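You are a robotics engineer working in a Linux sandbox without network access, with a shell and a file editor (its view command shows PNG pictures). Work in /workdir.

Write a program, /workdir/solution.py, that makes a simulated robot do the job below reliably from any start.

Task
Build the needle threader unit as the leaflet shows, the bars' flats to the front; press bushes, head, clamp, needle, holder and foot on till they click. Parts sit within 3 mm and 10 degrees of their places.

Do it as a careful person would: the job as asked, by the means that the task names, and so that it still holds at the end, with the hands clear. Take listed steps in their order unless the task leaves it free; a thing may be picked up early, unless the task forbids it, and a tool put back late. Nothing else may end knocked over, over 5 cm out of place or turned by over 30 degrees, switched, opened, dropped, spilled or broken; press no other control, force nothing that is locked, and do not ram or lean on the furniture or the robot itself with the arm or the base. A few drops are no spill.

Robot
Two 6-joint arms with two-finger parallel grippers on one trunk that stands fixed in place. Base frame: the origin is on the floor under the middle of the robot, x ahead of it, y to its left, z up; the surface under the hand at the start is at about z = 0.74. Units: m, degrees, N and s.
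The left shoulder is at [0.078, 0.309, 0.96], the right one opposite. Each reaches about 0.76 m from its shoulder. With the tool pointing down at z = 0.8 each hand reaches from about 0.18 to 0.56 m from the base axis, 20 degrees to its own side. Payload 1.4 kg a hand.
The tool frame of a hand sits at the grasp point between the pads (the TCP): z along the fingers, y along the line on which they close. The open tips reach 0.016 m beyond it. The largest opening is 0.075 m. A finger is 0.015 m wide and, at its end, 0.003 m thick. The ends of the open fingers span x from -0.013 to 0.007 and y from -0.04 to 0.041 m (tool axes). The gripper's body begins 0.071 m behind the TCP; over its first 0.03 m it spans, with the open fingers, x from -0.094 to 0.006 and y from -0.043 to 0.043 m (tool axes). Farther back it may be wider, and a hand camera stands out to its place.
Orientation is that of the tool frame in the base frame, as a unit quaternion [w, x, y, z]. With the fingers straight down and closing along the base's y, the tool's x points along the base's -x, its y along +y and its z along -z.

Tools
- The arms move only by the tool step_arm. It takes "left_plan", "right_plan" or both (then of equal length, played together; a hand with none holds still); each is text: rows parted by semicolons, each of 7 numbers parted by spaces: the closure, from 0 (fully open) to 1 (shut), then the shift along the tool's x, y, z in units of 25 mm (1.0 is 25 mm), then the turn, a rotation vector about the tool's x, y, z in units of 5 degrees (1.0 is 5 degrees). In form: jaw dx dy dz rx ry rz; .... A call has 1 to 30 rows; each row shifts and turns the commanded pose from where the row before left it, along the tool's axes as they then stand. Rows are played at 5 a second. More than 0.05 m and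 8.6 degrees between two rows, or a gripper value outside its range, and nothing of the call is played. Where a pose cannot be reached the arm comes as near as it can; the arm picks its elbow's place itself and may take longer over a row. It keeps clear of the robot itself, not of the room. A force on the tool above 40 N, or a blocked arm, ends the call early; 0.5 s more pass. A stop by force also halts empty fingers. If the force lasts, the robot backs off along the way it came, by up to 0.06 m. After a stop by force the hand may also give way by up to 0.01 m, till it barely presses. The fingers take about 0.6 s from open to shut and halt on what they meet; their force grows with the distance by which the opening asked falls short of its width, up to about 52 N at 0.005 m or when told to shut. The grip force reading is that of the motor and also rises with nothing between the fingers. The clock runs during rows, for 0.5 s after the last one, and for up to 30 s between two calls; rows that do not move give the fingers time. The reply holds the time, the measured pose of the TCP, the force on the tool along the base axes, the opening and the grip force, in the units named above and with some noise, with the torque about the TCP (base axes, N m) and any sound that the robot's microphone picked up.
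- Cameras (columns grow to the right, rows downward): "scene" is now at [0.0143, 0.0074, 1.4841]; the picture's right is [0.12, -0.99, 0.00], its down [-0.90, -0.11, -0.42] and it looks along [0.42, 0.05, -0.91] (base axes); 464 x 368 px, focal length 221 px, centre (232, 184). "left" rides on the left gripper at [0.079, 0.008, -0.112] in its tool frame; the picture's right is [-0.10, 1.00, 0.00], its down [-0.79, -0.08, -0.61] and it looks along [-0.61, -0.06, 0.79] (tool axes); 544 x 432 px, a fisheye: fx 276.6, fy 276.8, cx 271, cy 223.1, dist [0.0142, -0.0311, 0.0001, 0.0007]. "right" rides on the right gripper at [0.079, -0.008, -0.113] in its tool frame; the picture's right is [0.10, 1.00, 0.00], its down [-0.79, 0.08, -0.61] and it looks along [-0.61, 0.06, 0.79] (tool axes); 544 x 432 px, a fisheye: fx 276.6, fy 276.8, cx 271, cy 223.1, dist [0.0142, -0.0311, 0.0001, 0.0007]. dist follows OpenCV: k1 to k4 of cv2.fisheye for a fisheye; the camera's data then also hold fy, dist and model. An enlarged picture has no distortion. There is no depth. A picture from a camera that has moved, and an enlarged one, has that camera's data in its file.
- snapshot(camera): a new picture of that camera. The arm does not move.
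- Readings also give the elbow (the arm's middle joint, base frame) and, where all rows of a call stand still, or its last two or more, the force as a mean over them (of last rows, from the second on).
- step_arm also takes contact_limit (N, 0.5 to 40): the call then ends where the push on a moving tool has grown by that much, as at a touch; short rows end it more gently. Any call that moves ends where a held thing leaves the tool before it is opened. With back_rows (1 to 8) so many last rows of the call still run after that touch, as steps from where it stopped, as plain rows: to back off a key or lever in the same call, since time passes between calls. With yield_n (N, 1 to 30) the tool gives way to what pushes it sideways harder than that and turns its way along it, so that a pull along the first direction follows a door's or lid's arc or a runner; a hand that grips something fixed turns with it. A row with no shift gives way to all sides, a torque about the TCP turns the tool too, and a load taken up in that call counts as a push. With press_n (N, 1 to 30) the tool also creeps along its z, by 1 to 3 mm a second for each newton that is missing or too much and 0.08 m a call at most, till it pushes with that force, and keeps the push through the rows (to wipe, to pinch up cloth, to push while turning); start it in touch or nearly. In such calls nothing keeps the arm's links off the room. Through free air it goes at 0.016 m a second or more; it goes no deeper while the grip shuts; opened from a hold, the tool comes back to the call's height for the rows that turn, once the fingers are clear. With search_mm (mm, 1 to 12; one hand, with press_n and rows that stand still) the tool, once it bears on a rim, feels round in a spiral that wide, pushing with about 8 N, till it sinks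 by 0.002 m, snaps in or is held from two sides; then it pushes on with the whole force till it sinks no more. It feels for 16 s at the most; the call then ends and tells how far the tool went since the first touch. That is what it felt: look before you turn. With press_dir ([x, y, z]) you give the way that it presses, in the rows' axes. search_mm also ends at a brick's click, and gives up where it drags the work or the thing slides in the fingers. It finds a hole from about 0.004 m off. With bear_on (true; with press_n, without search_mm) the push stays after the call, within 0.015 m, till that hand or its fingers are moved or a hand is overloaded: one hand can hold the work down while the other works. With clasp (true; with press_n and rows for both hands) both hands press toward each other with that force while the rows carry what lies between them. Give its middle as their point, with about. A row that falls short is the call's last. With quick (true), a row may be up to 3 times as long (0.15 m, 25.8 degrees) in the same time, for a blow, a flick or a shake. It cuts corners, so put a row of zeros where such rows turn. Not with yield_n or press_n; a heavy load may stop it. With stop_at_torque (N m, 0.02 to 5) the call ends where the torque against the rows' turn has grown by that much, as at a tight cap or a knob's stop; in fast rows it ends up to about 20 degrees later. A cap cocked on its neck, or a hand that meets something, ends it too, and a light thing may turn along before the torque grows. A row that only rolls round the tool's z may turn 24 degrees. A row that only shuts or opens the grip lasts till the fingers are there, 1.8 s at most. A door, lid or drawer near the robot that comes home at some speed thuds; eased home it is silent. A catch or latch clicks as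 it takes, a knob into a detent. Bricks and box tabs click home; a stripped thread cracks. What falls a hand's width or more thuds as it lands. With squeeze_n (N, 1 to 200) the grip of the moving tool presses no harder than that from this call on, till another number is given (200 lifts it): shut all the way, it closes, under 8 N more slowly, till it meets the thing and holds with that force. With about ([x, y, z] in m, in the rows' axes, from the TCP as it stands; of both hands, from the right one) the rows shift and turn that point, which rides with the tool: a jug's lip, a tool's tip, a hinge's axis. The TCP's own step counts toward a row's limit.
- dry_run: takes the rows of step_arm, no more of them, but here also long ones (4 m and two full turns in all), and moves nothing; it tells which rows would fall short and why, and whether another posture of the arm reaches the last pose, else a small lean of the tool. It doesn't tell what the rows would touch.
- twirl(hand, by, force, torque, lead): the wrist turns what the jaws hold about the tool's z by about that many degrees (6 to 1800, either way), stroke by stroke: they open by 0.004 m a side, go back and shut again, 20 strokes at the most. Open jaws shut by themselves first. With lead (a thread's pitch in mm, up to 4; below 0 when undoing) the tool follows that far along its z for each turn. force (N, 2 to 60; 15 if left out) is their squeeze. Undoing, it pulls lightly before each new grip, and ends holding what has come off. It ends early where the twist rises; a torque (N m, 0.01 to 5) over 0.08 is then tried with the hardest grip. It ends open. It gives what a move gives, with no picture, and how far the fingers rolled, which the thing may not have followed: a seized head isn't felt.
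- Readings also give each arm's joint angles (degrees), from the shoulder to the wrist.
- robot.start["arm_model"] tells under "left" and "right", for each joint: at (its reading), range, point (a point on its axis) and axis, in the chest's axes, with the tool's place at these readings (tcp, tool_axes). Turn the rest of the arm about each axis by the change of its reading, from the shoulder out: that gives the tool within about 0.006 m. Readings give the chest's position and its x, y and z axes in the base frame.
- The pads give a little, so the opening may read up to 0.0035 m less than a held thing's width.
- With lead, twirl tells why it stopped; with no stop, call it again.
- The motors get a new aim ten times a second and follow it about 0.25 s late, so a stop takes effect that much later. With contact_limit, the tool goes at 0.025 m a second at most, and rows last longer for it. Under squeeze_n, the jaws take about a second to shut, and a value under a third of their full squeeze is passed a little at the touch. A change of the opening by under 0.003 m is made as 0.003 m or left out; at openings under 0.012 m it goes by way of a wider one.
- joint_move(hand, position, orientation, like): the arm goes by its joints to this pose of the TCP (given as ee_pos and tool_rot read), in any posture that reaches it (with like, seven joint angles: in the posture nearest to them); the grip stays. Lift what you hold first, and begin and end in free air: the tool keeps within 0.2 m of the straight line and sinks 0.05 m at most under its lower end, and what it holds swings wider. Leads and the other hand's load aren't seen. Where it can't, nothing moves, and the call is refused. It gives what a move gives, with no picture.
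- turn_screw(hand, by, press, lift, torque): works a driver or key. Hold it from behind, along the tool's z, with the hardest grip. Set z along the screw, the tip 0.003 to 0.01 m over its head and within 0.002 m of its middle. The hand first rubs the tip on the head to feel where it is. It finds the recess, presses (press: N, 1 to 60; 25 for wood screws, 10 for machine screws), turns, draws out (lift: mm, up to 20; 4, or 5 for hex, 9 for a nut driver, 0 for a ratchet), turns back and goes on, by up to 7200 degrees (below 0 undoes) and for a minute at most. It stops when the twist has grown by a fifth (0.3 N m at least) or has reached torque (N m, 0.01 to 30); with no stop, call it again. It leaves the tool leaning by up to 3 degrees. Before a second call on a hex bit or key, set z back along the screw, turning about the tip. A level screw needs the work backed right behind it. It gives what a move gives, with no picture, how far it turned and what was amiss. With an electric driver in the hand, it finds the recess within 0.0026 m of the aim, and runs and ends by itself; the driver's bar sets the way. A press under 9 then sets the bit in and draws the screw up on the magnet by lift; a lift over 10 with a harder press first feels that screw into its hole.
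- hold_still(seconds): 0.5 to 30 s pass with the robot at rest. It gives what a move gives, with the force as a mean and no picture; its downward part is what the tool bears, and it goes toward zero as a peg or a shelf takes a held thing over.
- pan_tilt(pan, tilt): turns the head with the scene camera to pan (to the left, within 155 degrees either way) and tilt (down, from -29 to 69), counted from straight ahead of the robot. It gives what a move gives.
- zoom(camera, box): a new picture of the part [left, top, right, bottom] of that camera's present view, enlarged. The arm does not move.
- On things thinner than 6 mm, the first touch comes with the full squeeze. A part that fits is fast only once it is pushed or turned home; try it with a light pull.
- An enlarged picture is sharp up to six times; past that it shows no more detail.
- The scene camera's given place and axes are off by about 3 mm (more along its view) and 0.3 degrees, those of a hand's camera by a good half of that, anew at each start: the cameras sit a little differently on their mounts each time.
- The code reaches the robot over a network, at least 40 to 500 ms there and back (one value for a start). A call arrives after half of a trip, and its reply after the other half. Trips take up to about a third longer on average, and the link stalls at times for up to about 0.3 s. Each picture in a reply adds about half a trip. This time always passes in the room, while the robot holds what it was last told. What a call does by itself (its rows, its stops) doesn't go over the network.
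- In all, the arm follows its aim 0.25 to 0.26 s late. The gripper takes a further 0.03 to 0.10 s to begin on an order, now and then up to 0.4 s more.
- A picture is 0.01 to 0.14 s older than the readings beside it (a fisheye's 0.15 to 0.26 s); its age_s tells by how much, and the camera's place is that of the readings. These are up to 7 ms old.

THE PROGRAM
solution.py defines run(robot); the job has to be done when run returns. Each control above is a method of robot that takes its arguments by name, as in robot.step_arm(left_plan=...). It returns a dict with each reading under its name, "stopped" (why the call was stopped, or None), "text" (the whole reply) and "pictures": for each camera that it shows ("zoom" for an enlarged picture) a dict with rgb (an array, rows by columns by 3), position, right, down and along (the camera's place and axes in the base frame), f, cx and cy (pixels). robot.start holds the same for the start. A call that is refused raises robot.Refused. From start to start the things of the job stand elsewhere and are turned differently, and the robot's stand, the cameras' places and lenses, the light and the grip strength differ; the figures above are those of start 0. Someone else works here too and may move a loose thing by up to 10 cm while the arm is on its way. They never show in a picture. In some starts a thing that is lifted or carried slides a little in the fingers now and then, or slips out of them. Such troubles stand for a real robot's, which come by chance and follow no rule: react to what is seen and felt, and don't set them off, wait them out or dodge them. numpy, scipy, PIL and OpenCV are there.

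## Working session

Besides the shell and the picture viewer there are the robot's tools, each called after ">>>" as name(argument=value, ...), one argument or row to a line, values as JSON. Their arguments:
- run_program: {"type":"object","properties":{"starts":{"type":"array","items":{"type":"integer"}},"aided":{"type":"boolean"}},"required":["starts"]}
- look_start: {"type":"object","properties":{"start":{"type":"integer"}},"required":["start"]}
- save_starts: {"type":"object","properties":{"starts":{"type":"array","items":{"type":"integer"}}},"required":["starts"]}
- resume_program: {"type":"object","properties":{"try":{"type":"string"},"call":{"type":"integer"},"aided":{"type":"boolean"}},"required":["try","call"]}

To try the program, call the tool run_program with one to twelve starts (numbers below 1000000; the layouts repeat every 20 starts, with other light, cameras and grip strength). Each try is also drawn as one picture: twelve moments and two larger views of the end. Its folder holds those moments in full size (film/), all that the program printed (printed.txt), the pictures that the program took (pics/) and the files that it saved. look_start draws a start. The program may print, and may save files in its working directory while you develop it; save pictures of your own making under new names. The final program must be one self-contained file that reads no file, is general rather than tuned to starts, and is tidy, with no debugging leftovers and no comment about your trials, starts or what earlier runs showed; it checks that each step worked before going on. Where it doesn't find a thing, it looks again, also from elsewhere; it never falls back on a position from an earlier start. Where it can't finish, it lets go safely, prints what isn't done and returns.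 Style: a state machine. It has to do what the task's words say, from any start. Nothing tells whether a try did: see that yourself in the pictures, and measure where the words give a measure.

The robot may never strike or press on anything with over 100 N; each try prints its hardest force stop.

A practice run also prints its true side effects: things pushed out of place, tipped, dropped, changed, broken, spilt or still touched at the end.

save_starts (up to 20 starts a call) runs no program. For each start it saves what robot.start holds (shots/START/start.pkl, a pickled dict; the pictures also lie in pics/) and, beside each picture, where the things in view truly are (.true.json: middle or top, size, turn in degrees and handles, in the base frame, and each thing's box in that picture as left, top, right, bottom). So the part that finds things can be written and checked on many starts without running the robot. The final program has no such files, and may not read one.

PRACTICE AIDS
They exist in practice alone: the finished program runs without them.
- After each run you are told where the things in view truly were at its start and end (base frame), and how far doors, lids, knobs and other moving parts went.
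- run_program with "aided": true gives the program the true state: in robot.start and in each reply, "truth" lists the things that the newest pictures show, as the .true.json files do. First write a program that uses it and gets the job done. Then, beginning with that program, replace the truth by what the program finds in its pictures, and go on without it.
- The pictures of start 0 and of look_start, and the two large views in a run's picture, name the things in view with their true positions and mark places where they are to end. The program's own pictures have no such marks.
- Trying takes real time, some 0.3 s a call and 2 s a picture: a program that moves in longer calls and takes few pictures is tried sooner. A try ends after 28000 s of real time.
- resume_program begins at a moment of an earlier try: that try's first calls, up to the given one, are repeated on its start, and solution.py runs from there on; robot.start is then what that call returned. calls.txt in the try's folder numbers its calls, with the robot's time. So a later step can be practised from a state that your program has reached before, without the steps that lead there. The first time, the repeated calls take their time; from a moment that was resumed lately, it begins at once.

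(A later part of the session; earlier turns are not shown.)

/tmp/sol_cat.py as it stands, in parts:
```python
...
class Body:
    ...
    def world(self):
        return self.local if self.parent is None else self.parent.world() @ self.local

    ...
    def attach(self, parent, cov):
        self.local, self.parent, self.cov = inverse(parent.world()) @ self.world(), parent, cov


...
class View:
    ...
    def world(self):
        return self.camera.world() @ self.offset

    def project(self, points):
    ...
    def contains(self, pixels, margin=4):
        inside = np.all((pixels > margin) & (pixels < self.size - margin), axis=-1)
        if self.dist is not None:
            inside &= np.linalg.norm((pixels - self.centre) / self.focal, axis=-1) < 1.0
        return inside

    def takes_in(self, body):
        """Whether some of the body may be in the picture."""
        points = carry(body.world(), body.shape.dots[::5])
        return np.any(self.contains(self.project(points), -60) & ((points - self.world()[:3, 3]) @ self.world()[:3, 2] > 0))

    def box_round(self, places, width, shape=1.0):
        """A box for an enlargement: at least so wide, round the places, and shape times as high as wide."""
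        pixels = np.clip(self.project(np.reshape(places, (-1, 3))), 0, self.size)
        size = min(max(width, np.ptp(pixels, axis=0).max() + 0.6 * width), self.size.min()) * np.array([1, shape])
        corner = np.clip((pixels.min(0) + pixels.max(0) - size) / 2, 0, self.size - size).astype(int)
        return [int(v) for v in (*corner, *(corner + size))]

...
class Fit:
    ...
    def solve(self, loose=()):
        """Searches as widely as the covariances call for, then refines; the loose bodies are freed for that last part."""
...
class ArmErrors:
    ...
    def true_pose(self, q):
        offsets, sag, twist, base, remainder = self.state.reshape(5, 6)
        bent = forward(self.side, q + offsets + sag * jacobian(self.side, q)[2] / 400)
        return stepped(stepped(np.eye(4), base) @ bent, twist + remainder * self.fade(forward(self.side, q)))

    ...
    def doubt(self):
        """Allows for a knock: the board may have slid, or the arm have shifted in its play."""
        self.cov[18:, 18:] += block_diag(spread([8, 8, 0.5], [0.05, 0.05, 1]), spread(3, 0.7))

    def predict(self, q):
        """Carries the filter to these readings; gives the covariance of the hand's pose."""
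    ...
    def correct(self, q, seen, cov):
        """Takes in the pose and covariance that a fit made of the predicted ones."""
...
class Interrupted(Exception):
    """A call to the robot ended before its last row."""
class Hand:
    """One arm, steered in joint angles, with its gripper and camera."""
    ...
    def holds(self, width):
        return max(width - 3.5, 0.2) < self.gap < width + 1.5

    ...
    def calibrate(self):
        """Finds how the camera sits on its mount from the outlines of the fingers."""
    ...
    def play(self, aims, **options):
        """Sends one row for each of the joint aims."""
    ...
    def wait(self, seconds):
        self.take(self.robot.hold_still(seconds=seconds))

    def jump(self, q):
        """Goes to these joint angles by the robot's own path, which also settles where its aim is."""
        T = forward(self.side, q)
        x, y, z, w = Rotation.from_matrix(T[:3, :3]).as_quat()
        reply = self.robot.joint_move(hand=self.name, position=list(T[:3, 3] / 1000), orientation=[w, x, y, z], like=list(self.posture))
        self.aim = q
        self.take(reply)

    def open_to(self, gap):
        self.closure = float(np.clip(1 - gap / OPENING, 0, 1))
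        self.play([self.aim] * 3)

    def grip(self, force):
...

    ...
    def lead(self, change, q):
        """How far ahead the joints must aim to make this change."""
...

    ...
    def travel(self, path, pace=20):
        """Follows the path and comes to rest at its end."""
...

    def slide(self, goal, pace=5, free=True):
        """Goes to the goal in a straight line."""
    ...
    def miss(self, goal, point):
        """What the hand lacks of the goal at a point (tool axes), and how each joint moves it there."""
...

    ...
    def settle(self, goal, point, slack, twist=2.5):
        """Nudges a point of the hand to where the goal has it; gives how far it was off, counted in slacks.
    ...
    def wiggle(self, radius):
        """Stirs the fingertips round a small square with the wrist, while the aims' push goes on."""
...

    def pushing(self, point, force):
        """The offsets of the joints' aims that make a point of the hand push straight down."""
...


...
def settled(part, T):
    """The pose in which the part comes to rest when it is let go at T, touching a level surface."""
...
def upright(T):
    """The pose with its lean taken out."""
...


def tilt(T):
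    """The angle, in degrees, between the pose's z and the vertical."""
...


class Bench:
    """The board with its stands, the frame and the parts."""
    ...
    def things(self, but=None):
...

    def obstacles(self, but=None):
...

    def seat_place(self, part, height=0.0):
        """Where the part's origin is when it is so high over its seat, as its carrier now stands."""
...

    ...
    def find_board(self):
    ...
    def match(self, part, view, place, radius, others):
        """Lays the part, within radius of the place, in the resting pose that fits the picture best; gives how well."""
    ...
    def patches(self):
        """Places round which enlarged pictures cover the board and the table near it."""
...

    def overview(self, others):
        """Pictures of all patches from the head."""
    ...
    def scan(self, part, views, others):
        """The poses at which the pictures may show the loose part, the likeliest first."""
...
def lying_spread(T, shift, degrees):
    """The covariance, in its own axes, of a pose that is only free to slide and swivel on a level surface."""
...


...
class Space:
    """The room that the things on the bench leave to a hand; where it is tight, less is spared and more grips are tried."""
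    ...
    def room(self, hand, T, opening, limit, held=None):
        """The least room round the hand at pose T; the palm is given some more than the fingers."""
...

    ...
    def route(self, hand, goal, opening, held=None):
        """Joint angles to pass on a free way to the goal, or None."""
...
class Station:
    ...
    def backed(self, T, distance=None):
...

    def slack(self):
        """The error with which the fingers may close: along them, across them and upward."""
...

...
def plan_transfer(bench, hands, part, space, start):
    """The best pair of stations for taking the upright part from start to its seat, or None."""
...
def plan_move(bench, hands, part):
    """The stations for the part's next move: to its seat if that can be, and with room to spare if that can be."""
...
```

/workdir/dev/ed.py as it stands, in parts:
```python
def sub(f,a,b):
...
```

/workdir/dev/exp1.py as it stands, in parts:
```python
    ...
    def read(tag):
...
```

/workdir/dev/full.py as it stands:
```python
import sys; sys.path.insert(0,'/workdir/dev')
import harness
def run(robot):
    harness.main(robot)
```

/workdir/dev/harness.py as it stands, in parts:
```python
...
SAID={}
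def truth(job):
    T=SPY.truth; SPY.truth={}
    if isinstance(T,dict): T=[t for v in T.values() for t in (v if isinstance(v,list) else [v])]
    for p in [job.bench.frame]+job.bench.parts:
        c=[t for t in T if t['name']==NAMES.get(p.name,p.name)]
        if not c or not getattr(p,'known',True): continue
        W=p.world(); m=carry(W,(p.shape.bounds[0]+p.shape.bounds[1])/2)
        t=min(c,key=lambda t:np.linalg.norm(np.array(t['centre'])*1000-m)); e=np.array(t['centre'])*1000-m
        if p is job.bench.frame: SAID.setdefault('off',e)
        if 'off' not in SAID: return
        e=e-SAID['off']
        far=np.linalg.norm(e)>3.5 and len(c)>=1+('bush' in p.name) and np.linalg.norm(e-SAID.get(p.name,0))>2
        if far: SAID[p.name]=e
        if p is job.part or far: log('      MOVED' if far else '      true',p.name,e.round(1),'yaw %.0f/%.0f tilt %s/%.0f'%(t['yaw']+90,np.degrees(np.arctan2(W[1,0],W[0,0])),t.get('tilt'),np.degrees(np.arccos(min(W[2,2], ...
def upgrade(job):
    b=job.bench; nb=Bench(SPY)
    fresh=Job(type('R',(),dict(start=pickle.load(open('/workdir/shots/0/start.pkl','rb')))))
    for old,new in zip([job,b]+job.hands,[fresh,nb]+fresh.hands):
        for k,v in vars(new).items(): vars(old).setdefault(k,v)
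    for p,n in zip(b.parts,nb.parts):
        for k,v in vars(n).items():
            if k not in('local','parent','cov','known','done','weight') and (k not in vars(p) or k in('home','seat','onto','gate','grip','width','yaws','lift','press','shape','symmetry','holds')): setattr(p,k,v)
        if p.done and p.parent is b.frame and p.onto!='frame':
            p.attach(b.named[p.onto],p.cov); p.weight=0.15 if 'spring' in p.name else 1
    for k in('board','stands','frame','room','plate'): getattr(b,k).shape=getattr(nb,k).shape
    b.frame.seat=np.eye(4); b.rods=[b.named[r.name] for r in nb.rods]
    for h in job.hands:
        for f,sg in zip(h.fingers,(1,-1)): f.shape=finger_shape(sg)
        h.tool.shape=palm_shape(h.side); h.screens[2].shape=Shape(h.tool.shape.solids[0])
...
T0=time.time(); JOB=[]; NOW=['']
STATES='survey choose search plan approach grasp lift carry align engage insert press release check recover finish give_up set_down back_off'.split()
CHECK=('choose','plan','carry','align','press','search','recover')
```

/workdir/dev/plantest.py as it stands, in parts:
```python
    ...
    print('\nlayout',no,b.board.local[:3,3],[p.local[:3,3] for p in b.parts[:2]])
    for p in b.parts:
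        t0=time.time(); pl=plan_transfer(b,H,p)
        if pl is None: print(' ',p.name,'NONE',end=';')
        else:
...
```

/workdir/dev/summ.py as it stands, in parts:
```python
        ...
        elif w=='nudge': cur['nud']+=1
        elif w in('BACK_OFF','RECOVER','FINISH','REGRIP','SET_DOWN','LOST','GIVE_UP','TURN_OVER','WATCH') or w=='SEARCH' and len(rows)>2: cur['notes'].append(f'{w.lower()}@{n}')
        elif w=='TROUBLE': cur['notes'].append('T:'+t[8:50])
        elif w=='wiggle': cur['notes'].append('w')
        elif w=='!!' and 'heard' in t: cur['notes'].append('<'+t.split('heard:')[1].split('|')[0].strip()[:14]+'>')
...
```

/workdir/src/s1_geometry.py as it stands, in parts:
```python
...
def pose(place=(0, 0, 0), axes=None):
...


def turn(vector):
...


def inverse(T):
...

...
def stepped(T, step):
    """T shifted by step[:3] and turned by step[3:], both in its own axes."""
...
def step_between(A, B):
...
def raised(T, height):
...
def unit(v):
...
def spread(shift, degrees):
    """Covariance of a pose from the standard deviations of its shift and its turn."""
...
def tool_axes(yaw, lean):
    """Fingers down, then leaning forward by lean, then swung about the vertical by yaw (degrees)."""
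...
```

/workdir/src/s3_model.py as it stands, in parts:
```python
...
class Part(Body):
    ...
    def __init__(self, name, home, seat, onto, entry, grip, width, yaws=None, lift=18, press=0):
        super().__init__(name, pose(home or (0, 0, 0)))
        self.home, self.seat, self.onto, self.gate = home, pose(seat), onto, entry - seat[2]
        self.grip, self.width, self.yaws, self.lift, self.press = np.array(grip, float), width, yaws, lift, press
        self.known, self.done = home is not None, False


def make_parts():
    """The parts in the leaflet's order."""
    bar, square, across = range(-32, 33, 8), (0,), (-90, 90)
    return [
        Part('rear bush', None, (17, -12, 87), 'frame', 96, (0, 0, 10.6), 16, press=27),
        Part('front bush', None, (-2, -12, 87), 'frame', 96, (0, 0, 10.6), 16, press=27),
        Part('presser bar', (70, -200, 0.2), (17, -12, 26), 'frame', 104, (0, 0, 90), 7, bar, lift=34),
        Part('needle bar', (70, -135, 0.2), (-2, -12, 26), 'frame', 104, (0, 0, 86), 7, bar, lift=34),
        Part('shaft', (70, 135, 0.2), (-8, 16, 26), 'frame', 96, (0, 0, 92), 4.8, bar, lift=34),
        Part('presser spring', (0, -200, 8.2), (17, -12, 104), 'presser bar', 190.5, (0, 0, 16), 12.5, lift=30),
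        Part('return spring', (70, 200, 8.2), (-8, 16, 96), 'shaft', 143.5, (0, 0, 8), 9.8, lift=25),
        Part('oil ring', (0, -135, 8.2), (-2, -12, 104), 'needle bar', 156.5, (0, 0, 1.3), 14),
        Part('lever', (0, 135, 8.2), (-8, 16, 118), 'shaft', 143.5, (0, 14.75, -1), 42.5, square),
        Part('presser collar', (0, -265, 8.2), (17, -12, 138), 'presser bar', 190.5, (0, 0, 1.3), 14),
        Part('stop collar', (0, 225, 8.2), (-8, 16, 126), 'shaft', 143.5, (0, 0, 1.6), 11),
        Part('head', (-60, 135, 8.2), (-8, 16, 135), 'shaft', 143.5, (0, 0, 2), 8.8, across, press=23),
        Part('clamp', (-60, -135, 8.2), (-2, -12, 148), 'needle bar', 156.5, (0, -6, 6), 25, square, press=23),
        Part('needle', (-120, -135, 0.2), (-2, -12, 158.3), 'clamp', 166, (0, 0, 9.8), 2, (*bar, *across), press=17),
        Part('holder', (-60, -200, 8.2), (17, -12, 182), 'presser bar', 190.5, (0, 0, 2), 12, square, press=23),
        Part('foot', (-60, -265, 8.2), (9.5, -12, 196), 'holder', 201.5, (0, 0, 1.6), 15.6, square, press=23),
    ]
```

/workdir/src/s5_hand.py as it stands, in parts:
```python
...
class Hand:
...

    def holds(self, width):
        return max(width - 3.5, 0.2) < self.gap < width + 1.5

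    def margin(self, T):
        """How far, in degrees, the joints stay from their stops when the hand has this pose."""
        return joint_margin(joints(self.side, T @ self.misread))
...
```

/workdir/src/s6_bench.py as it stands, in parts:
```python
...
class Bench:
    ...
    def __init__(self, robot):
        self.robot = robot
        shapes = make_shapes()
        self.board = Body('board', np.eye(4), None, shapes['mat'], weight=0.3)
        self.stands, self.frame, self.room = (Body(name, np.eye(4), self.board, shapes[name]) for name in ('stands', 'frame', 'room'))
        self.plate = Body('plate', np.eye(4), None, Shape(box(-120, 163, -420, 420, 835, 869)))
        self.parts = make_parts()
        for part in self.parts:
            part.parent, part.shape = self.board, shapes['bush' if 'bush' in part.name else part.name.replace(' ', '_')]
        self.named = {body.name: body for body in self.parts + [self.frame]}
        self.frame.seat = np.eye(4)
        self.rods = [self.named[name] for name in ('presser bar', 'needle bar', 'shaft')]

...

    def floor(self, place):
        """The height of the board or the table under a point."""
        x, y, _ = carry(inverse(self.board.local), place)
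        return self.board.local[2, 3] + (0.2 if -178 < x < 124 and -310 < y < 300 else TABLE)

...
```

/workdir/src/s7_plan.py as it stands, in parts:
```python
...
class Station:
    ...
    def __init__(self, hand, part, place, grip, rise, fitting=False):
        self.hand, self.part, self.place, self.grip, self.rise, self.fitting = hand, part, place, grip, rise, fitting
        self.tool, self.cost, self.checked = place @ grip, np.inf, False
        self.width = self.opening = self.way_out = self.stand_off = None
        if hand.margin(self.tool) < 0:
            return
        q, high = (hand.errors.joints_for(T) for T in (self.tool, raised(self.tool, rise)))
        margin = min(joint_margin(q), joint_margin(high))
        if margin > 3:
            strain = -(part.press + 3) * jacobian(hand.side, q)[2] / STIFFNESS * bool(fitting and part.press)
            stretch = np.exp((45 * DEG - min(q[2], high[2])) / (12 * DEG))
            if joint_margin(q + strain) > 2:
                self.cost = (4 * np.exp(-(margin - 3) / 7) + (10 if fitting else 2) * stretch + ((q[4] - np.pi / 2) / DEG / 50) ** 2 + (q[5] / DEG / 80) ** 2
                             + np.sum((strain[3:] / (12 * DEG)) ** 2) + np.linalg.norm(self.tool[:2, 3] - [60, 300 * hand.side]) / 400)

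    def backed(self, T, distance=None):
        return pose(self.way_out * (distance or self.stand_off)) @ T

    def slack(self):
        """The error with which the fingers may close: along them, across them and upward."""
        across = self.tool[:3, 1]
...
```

```bash
cd /workdir; cp src/s8_job.py /tmp/s8_old.py; cat > src/s8_job.py <<'E'


# ---------------------------------------------------------------- the job

HOVER = 4.5     # how far over its gate a part is lined up
TRIES = 12      # plans and searches for one part
MISSES = 5      # attempts at a seat with one grip
TROUBLES = 25   # interrupted states in all


class Job:
    """The state machine. Each state is a method that gives the next one."""

    def __init__(self, robot):
        self.robot, self.bench = robot, Bench(robot)
        self.hands = [Hand(robot, 'left'), Hand(robot, 'right')]
        self.hand = self.part = self.pick = self.place = self.grip = self.hold = None
        self.tries = self.misses = self.troubles = self.gate = 0
        self.vacant, self.silent = [], []

    def run(self, state=None):
        state = state or self.survey
        while state:
            try:
                state = state()
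            except (Interrupted, self.robot.Refused) as trouble:
                print(f'{state.__name__} was cut short: {trouble}')
                self.troubles += 1
                state = self.report if self.troubles > TROUBLES else state if state in (self.survey, self.finish) else self.recover

    # seeing

    def held(self, hand):
        return next((part for part in self.bench.parts if part.parent is hand.tool), None)

    def observe(self, hand, box, free, but):
        """Fits the hand's pose, and those of the free parts, to a new picture; gives None where the bench does not bear the fit out."""
        view = hand.view(box)
        hand.tool.cov = hand.errors.predict(hand.q)
        bodies = [body for body in self.bench.things(but) if view.takes_in(body)] or [self.bench.board]
        rods = [body for body in self.bench.rods if body.done and body in bodies]
        for body in rods:
            body.local, body.cov = body.seat, spread([0.2, 0.2, 0.05], [0.35, 0.35, 2])
        fit = Fit([view], bodies, bodies + hand.screens, [hand.tool, *free])
        fit.solve(rods)
        support, count = fit.support([body for body in bodies if body is not self.part and body.weight > 0.2])
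        if support < 0.28 and count > 150:
            for body, prior in zip(fit.free, fit.priors):
                body.local = prior
            return None
        hand.errors.correct(hand.q, hand.tool.local, fit.cov[:6, :6])
        for k, part in enumerate(free, 1):
            part.cov = fit.cov[6 * k:6 * k + 6, 6 * k:6 * k + 6]
        return fit

    def look(self, hand, places=None, size=130, free=(), but=None):
        """Corrects the poses by a picture: a whole one, or one enlarged round some places."""
        for _ in range(3):
            if fit := self.observe(hand, None if places is None else hand.lens.box_round(places, size), free, but):
                return fit
            hand.errors.doubt()
            if places is not None:
                self.observe(hand, None, (), but)
        raise Interrupted('the pictures do not show the bench where it should be')

    def see_part(self):
        """Looks at the part that is to be picked up; tells whether it is there."""
        part, loose = self.part, self.part.parent is None
        if loose:
            part.cov = part.cov + lying_spread(part.local, 0.5, 2)
        fit = self.look(self.hand, carry(part.world(), part.grip), 160, [part] if loose else [])
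        if loose and tilt(part.local) < 15:
            part.local = upright(part.local)
        return fit.support([part])[0] > part.proof * (1.5 if loose else 1)

    def landmark(self):
        """A place beside the held part's goal that is rich in edges."""
        return carry(self.bench.frame.world(), (0, 5, 96)) if self.place.fitting else self.spot()

    def see_held(self, whole=False):
        """Looks at the held part and its goal, and notices if it has slid in the fingers; gives how well it shows."""
        hand, part = self.hand, self.part
        part.local, part.cov = self.hold
        fit = self.look(hand, None if whole else [part.world()[:3, 3] + 8 * UP, self.landmark()], free=[part])
        steady, (support, count) = part.local, fit.support([part])
        part.local, part.cov = self.hold[0], self.hold[1] + sliding_spread(part.local)
        other = Fit(fit.views, [part], fit.obstacles, [part])
        other.solve()
        slid = other.support([part])[0]
        if slid > support + 0.1 + 6 / (count + 1):
            self.hold = part.local, other.cov + spread(0.3, 0.6)
            return slid
        part.local = steady
        return support

    def viewpoints(self, hand):
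        x, y, _ = self.bench.board.local[:3, 3]
        return [pose((min(x - 70, 380), y + across * hand.side, BOARD_HEIGHT + height), tool_axes(yaw * hand.side, 15))
                for across, height, yaw in ((110, 240, -20), (170, 200, 10))]

    def sweep(self):
        """Yields sets of pictures of the bench, each with what screens them: from the head first, then from the hands."""
        yield self.bench.overview([]), []
        for hand in self.hands:
            for goal in self.viewpoints(hand):
                self.go(hand, goal)
                whole = self.look(hand).views[0]
                yield [hand.view(whole.box_round(place, 220)) for place in self.bench.patches() if whole.contains(whole.project(place))], hand.screens
            self.park(hand)

    def unvisited(self, T):
        return all(np.linalg.norm(T[:3, 3] - place) > 10 for place in self.vacant)

    # moving

    def go(self, hand, goal, opening=None):
        """Moves the hand round the things to the goal; the fingers take a new opening at the end that has more room for that."""
        held = self.held(hand)
        spaces = [Space(self.bench.obstacles(held), tight) for tight in (False, True)]
        if opening:
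            here, there = (min(spaces[1].room(hand, T, gap, 8) for gap in np.linspace(hand.gap, opening, 5)) for T in (hand.tool.local, goal))
            if here >= there:
                opening = hand.open_to(opening)
        path = next(filter(None, (space.route(hand, goal, hand.gap, held) for space in spaces)), None)
        if path is None:
            raise Interrupted('there is no free way')
        hand.travel(path)
        if opening:
            hand.open_to(opening)

    def park(self, hand):
        if np.abs(hand.q - hand.rest).max() > 10 * DEG:
            self.go(hand, hand.errors.true_pose(hand.rest))

    def spot(self, height=0.0):
        """Where the part's origin is when it is so high over its goal."""
        return self.bench.seat_place(self.part, height) if self.place.fitting else self.place.place[:3, 3] + height * UP

    def target(self, height):
        """The tool's pose that holds the part so high over its goal."""
        return pose(self.spot(height), (self.place.tool @ inverse(self.grip))[:3, :3]) @ inverse(self.part.local)

    def depth(self):
        """How far the part is over its goal."""
        return self.part.world()[2, 3] - self.spot()[2]

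    def stations_below(self):
        """Those of the two stations at or over which the part is."""
        return [station for station in (self.pick, self.place) if np.linalg.norm((self.part.world() - station.place)[:2, 3]) < 12]

    def coax(self, height):
        """Lowers the part by the shoulder alone, and stirs it where it bears on a rim; tells whether it got below that height."""
        hand, base = self.hand, self.hand.q
        rate = -hand.miss(hand.tool.local, self.part.local[:3, 3])[1][2, 1]
        turns = hand.lead(np.ones(6), base)[1] + np.array([-0.5, *(self.depth() - height + np.array([0, 2.5, 5]))]) / rate
        for first, last in zip(turns, turns[1:]):
            if self.depth() > height:
                hand.play([base + np.eye(6)[1] * angle for angle in np.linspace(first, last, 4)])
        for radius in (0.5, 1.2, 2):
            if self.depth() > height:
                hand.wiggle(radius)
        return self.depth() <= height

    # states: finding the next part

    def survey(self):
        """Finds the board, and tunes each hand to it."""
        for hand in self.hands:
            hand.jump(hand.rest)
        if not self.bench.find_board():
            return self.report
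        for hand in self.hands:
            hand.calibrate()
            for goal in self.viewpoints(hand):
                self.go(hand, goal)
                self.look(hand)
            self.park(hand)
        return self.choose

    def choose(self):
        self.part = next((part for part in self.bench.parts if not part.done), None)
        self.tries, self.vacant, self.hand = 0, [], None
        for hand in self.hands:
            hand.clicks = 0
        return self.finish if self.part is None else self.plan if self.part.known else self.search

    def search(self):
        """Takes the part to be on its stand, unless that was seen empty; else looks the bench over for it."""
        part, board = self.part, self.bench.board
        self.tries += 1
        if self.tries > TRIES:
            return self.finish
        if part.home and self.unvisited(board.local @ pose(part.home)):
            part.put(board, pose(part.home))
            return self.plan
        twins = [other for other in self.bench.parts if other.shape is part.shape and not other.done]
        for twin in twins:
            twin.parent, twin.known = None, False
        for hand in self.hands:
            self.park(hand)
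        for views, screens in self.sweep():
            for twin, place in zip(twins, filter(self.unvisited, self.bench.scan(part, views, screens))):
                twin.put(None, place)
            if part.known:
                return self.plan
        self.tries, self.vacant = self.tries + 3, []
        return self.search

    def plan(self):
        part = self.part
        self.tries += 1
        if self.tries > TRIES:
            return self.finish
        stations = plan_move(self.bench, self.hands, part)
        if stations is None:
            return self.miss_part
        self.pick, self.place = stations
        if part.parent is self.bench.named[part.onto]:
            self.pick = self.place
            part.local = part.local if part.yaws else pose(part.local[:3, 3])
        self.hand, self.misses = self.pick.hand, 0
        return self.approach

    def miss_part(self):
        """The part is not to be had where it was taken to be."""
        self.vacant.append(self.part.world()[:3, 3])
        return self.search

    # states: picking it up

    def approach(self):
        hand, part = self.hand, self.part
        self.park(self.hands[hand is self.hands[0]])
        hand.jump(hand.q)
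        self.go(hand, self.pick.backed(part.world() @ self.pick.grip), self.pick.opening)
        self.look(hand, but=part if part.parent is None else None)
        return self.identify if part.parent is None else self.grasp if self.see_part() else self.miss_part

    def identify(self):
        """A close look at a loose part, which may be gone, or lie otherwise than it seemed from afar."""
        part, planned = self.part, self.part.local
        middle = carry(planned, sum(part.shape.bounds) / 2)
        view = self.look(self.hand, middle, 180, but=part).views[0]
        if self.bench.match(part, view, middle, 14, self.hand.screens) < 1.5 * part.proof:
            part.put(None, planned)
            return self.miss_part
        found = part.local
        change = np.abs(found - planned)[:3, 0 if part.yaws else 2:3]
        if change.max() > 0.3 or np.linalg.norm(found[:3, 3] - planned[:3, 3]) > 7:
            part.put(None, found)
            return self.plan
        part.put(None, pose(found[:3, 3], planned[:3, :3]))
        return self.grasp if self.see_part() else self.miss_part

    def grasp(self):
        hand, part, pick = self.hand, self.part, self.pick
        point, near = carry(inverse(pick.grip), part.grip), pick.backed(part.world() @ pick.grip, 14)
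        hand.slide(near)
        hand.settle(near, point, 2 * np.eye(3), 4)
        hand.slide(part.world() @ pick.grip, 3)
        for attempt in range(3):
            off = hand.settle(part.world() @ pick.grip, point, pick.slack() * (1 if attempt else 1.4), 2.5 if part.yaws else 8)
            if attempt and off < 2:
                break
            if not self.see_part():
                raise Interrupted(f'the {part.name} is not between the fingers')
        hand.grip(part.squeeze)
        if not hand.holds(pick.widths):
            raise Interrupted(f'the fingers closed to {hand.gap:.1f} mm')
        part.cov = part.cov + lying_spread(part.world(), 0.1 if part.parent else 0.7, 0.5 if part.parent else 2) * (part.parent is not self.bench.board)
        self.look(hand, carry(part.world(), part.grip), 160, [part])
        part.attach(hand.tool, part.cov + spread(0.2, 0.5))
        self.grip, self.hold = pick.grip, (part.local, part.cov)
        return self.insert if pick is self.place and self.tries % 3 else self.lift

    def lift(self):
        """Raises the part clear of its stand or its seat."""
        rise = max([8] + [station.place[2, 3] + station.rise + 3 - self.part.world()[2, 3] for station in self.stations_below()])
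        self.hand.slide(raised(self.hand.tool.local, rise), 4, free=False)
        return self.carry

    # states: fitting it, or setting it down

    def carry(self):
        hand = self.hand
        self.gate = self.place.rise - 12
        self.go(hand, self.target(self.gate + 14))
        shown = max(self.see_held(whole=True), self.see_held())
        return self.align if hand.holds(self.pick.widths) and (hand.gap > 0.2 or shown > 0.1) else self.search

    def align(self):
        """Brings the part to a few mm short of the gate, on the arc along which the shoulder alone will lower it."""
        hand, part = self.hand, self.part
        for attempt in range(4):
            goal, point = self.target(self.gate), part.local[:3, 3]
            way = unit(hand.miss(goal, point)[1][:3, 1])
            goal = pose(-HOVER * way) @ goal
            if attempt == 0:
                hand.slide(pose(-way) @ goal, 3)
            if hand.settle(goal, point, 0.5 * np.eye(3) + 1.6 * np.outer(way, way), 2.5 if part.yaws else 30) < 2 and attempt:
                break
            self.see_held()
        return self.engage

    def pressed(self):
        return self.place.fitting and self.part.press

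    def engage(self):
        if self.coax(self.gate - 2.5):
            return self.insert
        return self.press if self.pressed() and self.depth() < self.gate - 1.2 else self.back_off

    def insert(self):
        while self.depth() > 0.8:
            before = self.depth()
            self.hand.slide(self.target(max(before - 15, -1)), 3, free=False)
            if before - self.depth() < min(4, before / 3):
                if self.depth() < 3.5:
                    break
                if not self.coax(self.depth() - 2):
                    return self.press if self.pressed() else self.back_off
        return self.press if self.pressed() else self.release

    def press(self):
        """Pushes straight down, harder by steps. The click often comes only as the fingers open."""
        hand, part = self.hand, self.part
        base, push = hand.q, part.press + min(2 * (self.misses + (self.pick is self.place)), 4)
        try:
            for share in (0.25, 0.5, 0.7, 0.85, 1):
                if hand.clicks <= 0:
                    hand.play([base + hand.pushing(part.local[:3, 3], share * push)] * 3)
            hand.play([(hand.aim + hand.q) / 2, hand.q, hand.q])
        except Interrupted as stop:
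            print(f'the push on the {part.name} ended: {stop}')
        if hand.clicks <= 0:
            self.see_held()
        return self.release if hand.clicks > 0 or self.depth() < min(3, part.gate - 2) else self.back_off

    def back_off(self):
        """Starts the fitting afresh; after too many misses the part goes back, to be gripped anew."""
        self.misses += 1
        if self.misses == MISSES:
            self.part.failures += [self.pick.tool, self.place.tool]
            self.pick, self.place = self.place, self.pick
        return self.lift if self.misses < 2 * MISSES else self.release

    def release(self):
        hand, part = self.hand, self.part
        hand.open_to(self.place.opening)
        if self.place.fitting:
            part.put(None, pose(self.spot(), upright(part.world())[:3, :3]))
            part.attach(self.bench.named[part.onto], part.cov)
        else:
            part.put(None, settled(part, part.world()))
        hand.slide(self.place.backed(hand.tool.local))
        return self.check if self.place.fitting else self.search if part.home and self.misses >= MISSES else self.plan

    def check(self):
        """A push fit has to have clicked, and any other part to be seen at its seat."""
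        hand, part = self.hand, self.part
        seated, top = part.local, carry(part.world(), (0, 0, part.shape.bounds[1][2]))
        for height in (0, 0, part.gate / 2):
            part.local, part.cov = stepped(seated, np.r_[height * UP, 0, 0, 0]), spread([0.3, 0.3, 2 + height / 1.5], [1, 1, 3])
            seen = self.look(hand, [top + height * UP, self.landmark()], 130, [part]).support([part])[0] > part.proof
            if seen:
                break
        offset = step_between(seated, part.local)
        down = seen and offset[2] < (5 if part.faint else 2.5)
        if part.press and hand.clicks <= 0 and down and self.tries > 5:
            self.silent.append(part.name)
        elif not (hand.clicks > 0 if part.press else down):
            return self.plan if seen else self.search
        part.local, part.done, part.weight = stepped(seated, offset * [0, 0, 0, 0, 0, 1]), True, 0.15 if part.faint else 1
        if hand.clicks < 0:
            self.bench.push_fit_under(part).done = False
        return self.choose

    # states: troubles and the end

    def recover(self):
        """Works out from the fingers where an interrupted step has left the part."""
        hand, part = self.hand, self.part
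        if hand is None:
            return self.search
        hand.wait(0.5)
        if part.parent is hand.tool:
            if hand.holds(self.pick.widths):
                return self.back_off
            if self.place in self.stations_below() and self.depth() < self.gate:
                return self.release
            part.parent, part.known = None, False
        part.failures.append(self.pick.tool)
        for station in {self.pick, self.place}:
            if np.linalg.norm((hand.tool.local - station.tool)[:3, 3]) < 30:
                hand.open_to(station.opening)
                hand.slide(station.backed(hand.tool.local))
        return self.plan if part.known else self.search

    def finish(self):
        for hand in self.hands:
            self.park(hand)
        return self.report

    def report(self):
        missing = [part.name for part in self.bench.parts if not part.done]
        if self.silent:
            print('In place, but not heard to click: ' + ', '.join(self.silent))
        print('Not done: ' + ', '.join(missing) if missing else 'All parts are fitted.')


def sliding_spread(held):
    """The covariance, in its own axes, of a part that may slide and swivel between the pads; held is its pose in the tool's axes."""
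    back = held[:3, :3].T
    shift = np.block([[back, back @ np.cross(np.eye(3), held[:3, 3] - [0, 0, 10]).T], [np.zeros((3, 3)), back]])
    return shift @ spread([2, 0.1, 2], [0.3, 4, 0.3]) @ shift.T


def run(robot):
    Job(robot).run()
E
cat dev/ed.py
```

```text
def sub(f,a,b):
    f=f if '/' in f else __import__('glob').glob(f'/workdir/src/{f}*.py')[0]
    s=open(f).read(); assert s.count(a)==1,(f,s.count(a),a); open(f,'w').write(s.replace(a,b))
```

```bash
cd /workdir; python3 - <<'E'
import sys; sys.path.insert(0,'dev')
from ed import sub
sub('s8',"self.tries = self.misses = self.troubles = self.gate = 0","self.tries = self.misses = self.releases = self.troubles = self.gate = self.width = 0")
sub('s8',"self.tries, self.vacant, self.hand = 0, [], None","self.tries, self.releases, self.vacant, self.hand = 0, 0, [], None")
sub('s8',"""        found = part.local
        change = np.abs(found - planned)[:3, 0 if part.yaws else 2:3]
        if change.max() > 0.3 or np.linalg.norm(found[:3, 3] - planned[:3, 3]) > 7:
            part.put(None, found)
            return self.plan
        part.put(None, pose(found[:3, 3], planned[:3, :3]))
        return self.grasp if self.see_part() else self.miss_part
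""","""        found = part.local
        if not part.yaws and found[:3, 2] @ planned[:3, 2] > 0.9:
            found = pose(found[:3, 3], turn(np.cross(planned[:3, 2], found[:3, 2])) @ planned[:3, :3])
        part.put(None, found)
        if not self.see_part():
            return self.miss_part
        change = step_between(planned, part.local) / np.repeat([2, 8 * DEG], 3)
        return self.grasp if np.abs(change).max() < 1 + self.tries / 4 else self.plan
""")
sub('s8',"""        if not hand.holds(pick.widths):
            raise Interrupted(f'the fingers closed to {hand.gap:.1f} mm')
        part.cov = part.cov + lying_spread(part.world(), 0.1 if part.parent else 0.7, 0.5 if part.parent else 2) * (part.parent is not self.bench.board)
""","""        if not pick.fits(hand.gap):
            raise Interrupted(f'the fingers closed to {hand.gap:.1f} mm')
        if part.parent is None:
            part.cov = part.cov + lying_spread(part.local, 0.7, 2)
""")
sub('s8',"""        self.grip, self.hold = pick.grip, (part.local, part.cov)
        return self.insert if pick is self.place and self.tries % 3 else self.lift""","""        self.grip, self.hold, self.width = pick.grip, (part.local, part.cov), hand.gap
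        return self.insert if pick is self.place and self.releases % 3 else self.lift""")
sub('s8',"return self.align if hand.holds(self.pick.widths) and (hand.gap > 0.2 or shown > 0.1) else self.search","return self.align if self.holding() and (hand.gap > 0.2 or shown > 0.1) else self.search")
sub('s8',"            if hand.holds(self.pick.widths):\n","            if self.holding():\n")
sub('s8',"""    def observe(self""","""    def holding(self):
        \"\"\"Whether the fingers' gap still suits the part; on the needle they may read as shut.\"\"\"
        return self.hand.gap > self.width / 2 - 0.4

    def observe(self""")
sub('s8',"""        if self.place.fitting:
            part.put(None, pose(self.spot(), upright(part.world())[:3, :3]))
            part.attach(self.bench.named[part.onto], part.cov)
""","""        if self.place.fitting:
            self.releases += 1
            part.put(None, pose(self.spot(), upright(part.world())[:3, :3]))
            part.attach(self.bench.named[part.onto], spread([0.3, 0.3, 2], [1, 1, 3]))
""")
sub('s8',"down and self.tries > 5:","down and self.releases > 4:")
sub('s8',"min(2 * (self.misses + (self.pick is self.place)), 4)","min(2 * (self.misses + self.releases), 4)")
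sub('s8',"""        self.gate = self.place.rise - 12
        self.go(hand, self.target(self.gate + 14))""","""        self.go(hand, self.target(self.place.gate + 14))""")
s=open('src/s8_job.py').read()
s=s.replace("self.troubles = self.gate = self.width","self.troubles = self.width").replace('self.gate','self.place.gate')
open('src/s8_job.py','w').write(s)
sub('s5','''

    def holds(self, width):
        return max(width - 3.5, 0.2) < self.gap < width + 1.5
''','')
sub('s7',"self.tool, self.cost, self.checked = place @ grip, np.inf, False","self.tool, self.gate, self.cost, self.checked = place @ grip, rise - 12, np.inf, False")
sub('s7',"""np.linalg.norm(self.tool[:2, 3] - [60, 300 * hand.side]) / 400)
""","""np.linalg.norm(self.tool[:2, 3] - [60, 300 * hand.side]) / 400
                             + sum(1.5 for T in part.failures if np.abs(step_between(T, self.tool) / np.repeat([15, 7 * DEG], 3)).max() < 1))

    def fits(self, gap):
        \"\"\"Whether fingers that have closed to this gap may hold the part.\"\"\"
        return (self.part.width - 3.5 if tilt(self.place) < 15 else self.part.width / 2) < gap < self.width + 1.5
""")
sub('s3',"""        self.known, self.done = home is not None, False
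""","""        self.faint = 'spring' in name       # its coils are hard to tell apart in a picture
        self.proof = 0.12 if self.faint else 0.25       # the share of its edges that must show
        self.squeeze = 20 if self.faint or name == 'oil ring' else 200
        self.known, self.done, self.failures = False, False, []

    def put(self, parent, local):
        \"\"\"Takes the part to be on its stand, where its place is well known, or, with no parent, to lie loose.\"\"\"
        self.parent, self.local, self.known = parent, local, True
        self.cov = spread([0.15, 0.15, 0.05], 0.5) if parent else lying_spread(local, 3, 8)
""")
sub('s3',"super().__init__(name, pose(home or (0, 0, 0)))","super().__init__(name, np.eye(4))")
sub('s6',"""            part.parent, part.shape = self.board, shapes['bush' if 'bush' in part.name else part.name.replace(' ', '_')]
""","""            part.shape = shapes['bush' if 'bush' in part.name else part.name.replace(' ', '_')]
            if part.home:
                part.put(self.board, pose(part.home))
""")
sub('s6',"""    def floor(self, place):""","""    def push_fit_under(self, part):
        \"\"\"The fitted push fit that the work on this part is likeliest to pull out.\"\"\"
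        return min((other for other in self.parts if other.press and other.done), key=lambda other: np.linalg.norm((other.seat - part.seat)[:2, 3]))

    def floor(self, place):""")
sub('s3',"(0, 0, 9.8), 2,","(0, 0, 9.2), 2,")
sub('dev/harness.py',"recover finish give_up set_down back_off'","recover finish report identify miss_part back_off'")
sub('dev/harness.py',"'shape','symmetry','holds')","'shape','squeeze','proof')")
sub('dev/harness.py',"if p is job.bench.frame: SAID.setdefault('off',e)","if p is job.bench.frame and (SPY.n>20 or 'off' in SAID): SAID.setdefault('off',e)")
sub('dev/harness.py',"CHECK=('choose','plan','carry','align','press','search','recover')","CHECK=('choose','plan','grasp','carry','align','press','search','recover')")
sub('dev/harness.py',"""    b.frame.seat=np.eye(4);""","""    for p in b.parts:
        if p.cov is None and p.parent is b.board: p.put(b.board,p.local) if p.known else None
    b.frame.seat=np.eye(4);""")
sub('dev/plantest.py',"pl=plan_transfer(b,H,p)","pl=plan_move(b,H,p)")
sub('dev/summ.py',"('BACK_OFF','RECOVER','FINISH','REGRIP','SET_DOWN','LOST','GIVE_UP','TURN_OVER','WATCH')","('BACK_OFF','RECOVER','MISS_PART','LOST')")
sub('dev/summ.py',"elif w=='wiggle'","elif w=='fit' and float(t.split()[3].split('/')[0])<0.3 and n>25: cur['notes'].append(f'low@{n}')\n        elif w=='RELEASE': cur['rel']=cur.get('rel',0)+1; cur['notes']+=[f'rel@{n}']*(cur['rel']>1)\n        elif w=='wiggle'")
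E
grep -n "holds\|clicked\|\.heard" src/*.py; (time python3 dev/plantest.py 0 1 2 3 4 5 6 7 8 9 > /tmp/pa.txt) 2>&1 | grep real & (python3 dev/plantest.py 10 11 12 13 14 15 16 17 18 19 > /tmp/pb.txt); wait; cat /tmp/pa.txt /tmp/pb.txt | grep -c NONE; cat /tmp/pa.txt /tmp/pb.txt | head -9
```

```text
src/s8_job.py:144:        """The tool's pose that holds the part so high over its goal."""
src/s8_job.py:365:        """A push fit has to have clicked, and any other part to be seen at its seat."""
real	5m29.147s
1

layout 0 [350.   5. 753.] [array([452. , -88. , 753.2]), array([453. ,  95. , 753.2])]
  rebu r 30>45/12 e84,83 c4;  frbu l -45>-15/20 e96,94 c4;  prba r 32>32/40 e133,119 c3;  neba r 16>16/40 e129,119 c4;  sh l -8>-8/35 e123,114 c5;  prsp r 15>15/20 e134,90 c7;  resp l -15>-90/35 e136,112 c6;  oiri r 30>15/40 e150,119 c5;  le l 0>0/35 e145,114 c5;  prco r 15>15/30 e150,100 c5;  stco l -15>-45/25 e143,106 c4;  he r 90>90/20 e75,85 c5;  cl r 0>0/8 e128,75 c6;  ne r 90>90/20 e148,84 c5;  ho r 0>0/8 e136,60 c12;  fo r 0>0/8 e140,58 c13;
layout 1 [400. 105. 753.] [array([474. , 376. , 753.2]), array([496. , 277. , 753.2])]
  rebu l 15>-30/20 e104,99 c4;  frbu l 30>-15/12 e87,93 c4;  prba l -24>-24/40 e75,123 c4;  neba l -16>-16/40 e90,126 c4;  sh l -8>-8/35 e119,123 c5;  prsp l -45>0/35 e93,112 c7;  resp l 0>-90/35 e126,109 c7;  oiri l -45>0/35 e108,117 c5;  le l 0>0/35 e143,123 c4;  prco l -60>-15/30 e63,106 c6;  stco l 0>-45/25 e132,110 c4;  he l -90>-90/30 e132,102 c6;  cl l 0>0/20 e94,92 c5;  ne l -90>-90/25 e115,89 c5;  ho l 0>0/25 e80,89 c6;  fo l 0>0/30 e57,94 c8;
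layout 2 [450.  55. 753.] [array([574. , 284. , 753.2]), array([379. , 267. , 753.2])]
  rebu l 0>-30/25 e79,84 c5;  frbu l 0>-15/25 e137,88 c4;  prba r 32>32/45 e112,96 c4;  neba r 32>32/45 e106,101 c4;  sh l -8>-8/35 e103,105 c5;  prsp l -45>0/40 e73,97 c9;  resp l 0>-90/35 e111,91 c7;  oiri r 30>15/40 e122,90 c5;  le l 0>0/35 e128,105 c5;  prco r 15>30/35 e129,76 c8;  stco l 0>-45/30 e126,98 c4;  he l -90>-90/30 e119,82 c7;  cl l 0>0/30 e78,82 c7;  ne l -32>-32/30 e102,87 c5;  ho l 0>0/35 e59,80 c8;  fo r 0>0/45 e152,71 c9;
layout 3 [350. -45. 753.] [array([418. ,  56. , 753.2]), array([458. , 168. , 753.2])]
  rebu l -45>60/0 e67,67 c9;  frbu l -15>-15/25 e111,87 c5;  prba r 24>24/30 e125,115 c4;  neba r 16>16/40 e134,128 c3;  sh r 32>32/50 e104,138 c4;  prsp r 15>15/20 e137,101 c6;  resp l -15>-90/35 e132,104 c6;  oiri r 30>15/40 e155,129 c5;  le l 0>0/35 e136,102 c6;  prco r 0>15/25 e145,104 c5;  stco l -15>-45/25 e139,96 c4;  he r 90>90/20 e92,95 c5;  cl r 0>0/8 e135,86 c4;  ne r 90>90/20 e154,93 c5;  ho r 0>0/8 e140,73 c6;  fo r 0>0/8 e141,72 c7;
```

```bash
cd /workdir; cat /tmp/pa.txt /tmp/pb.txt | grep -B1 NONE | cut -c1-200;  cat /tmp/pa.txt /tmp/pb.txt | python3 -c "
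import sys,re
for l in sys.stdin:
    if l.startswith('layout'): no=l[:32]
    bad=[x.strip() for x in l.split(';') if re.search(r' c(\d+)',x) and int(re.search(r' c(\d+)',x).group(1))>11]
    if bad: print(no,bad)
"; cp dev/full.py solution.py
```

```text
layout 8 [500.   5. 753.] [array([394. ,  79. , 753.2]), array([0., 0., 0.])]
  rebu r 45>30/35 e99,78 c7;  front bush NONE;  prba r 24>24/45 e102,93 c5;  neba r 24>24/45 e98,98 c4;  sh l -8>-8/40 e90,90 c6;  prsp r 15>0/50 e131,90 c9;  resp l -15>-90/45 e107,76 c9;  oiri r 15>
layout 0 [350.   5. 753.] [array ['ho r 0>0/8 e136,60 c12', 'fo r 0>0/8 e140,58 c13']
layout 4 [500. 105. 753.] [array ['fo l 0>0/45 e52,91 c12']
layout 15 [350.   5. 753.] [arra ['ho r 0>0/8 e136,60 c12', 'fo r 0>0/8 e140,58 c13']
layout 18 [500. 105. 753.] [arra ['fo l 0>0/45 e52,91 c12']
```

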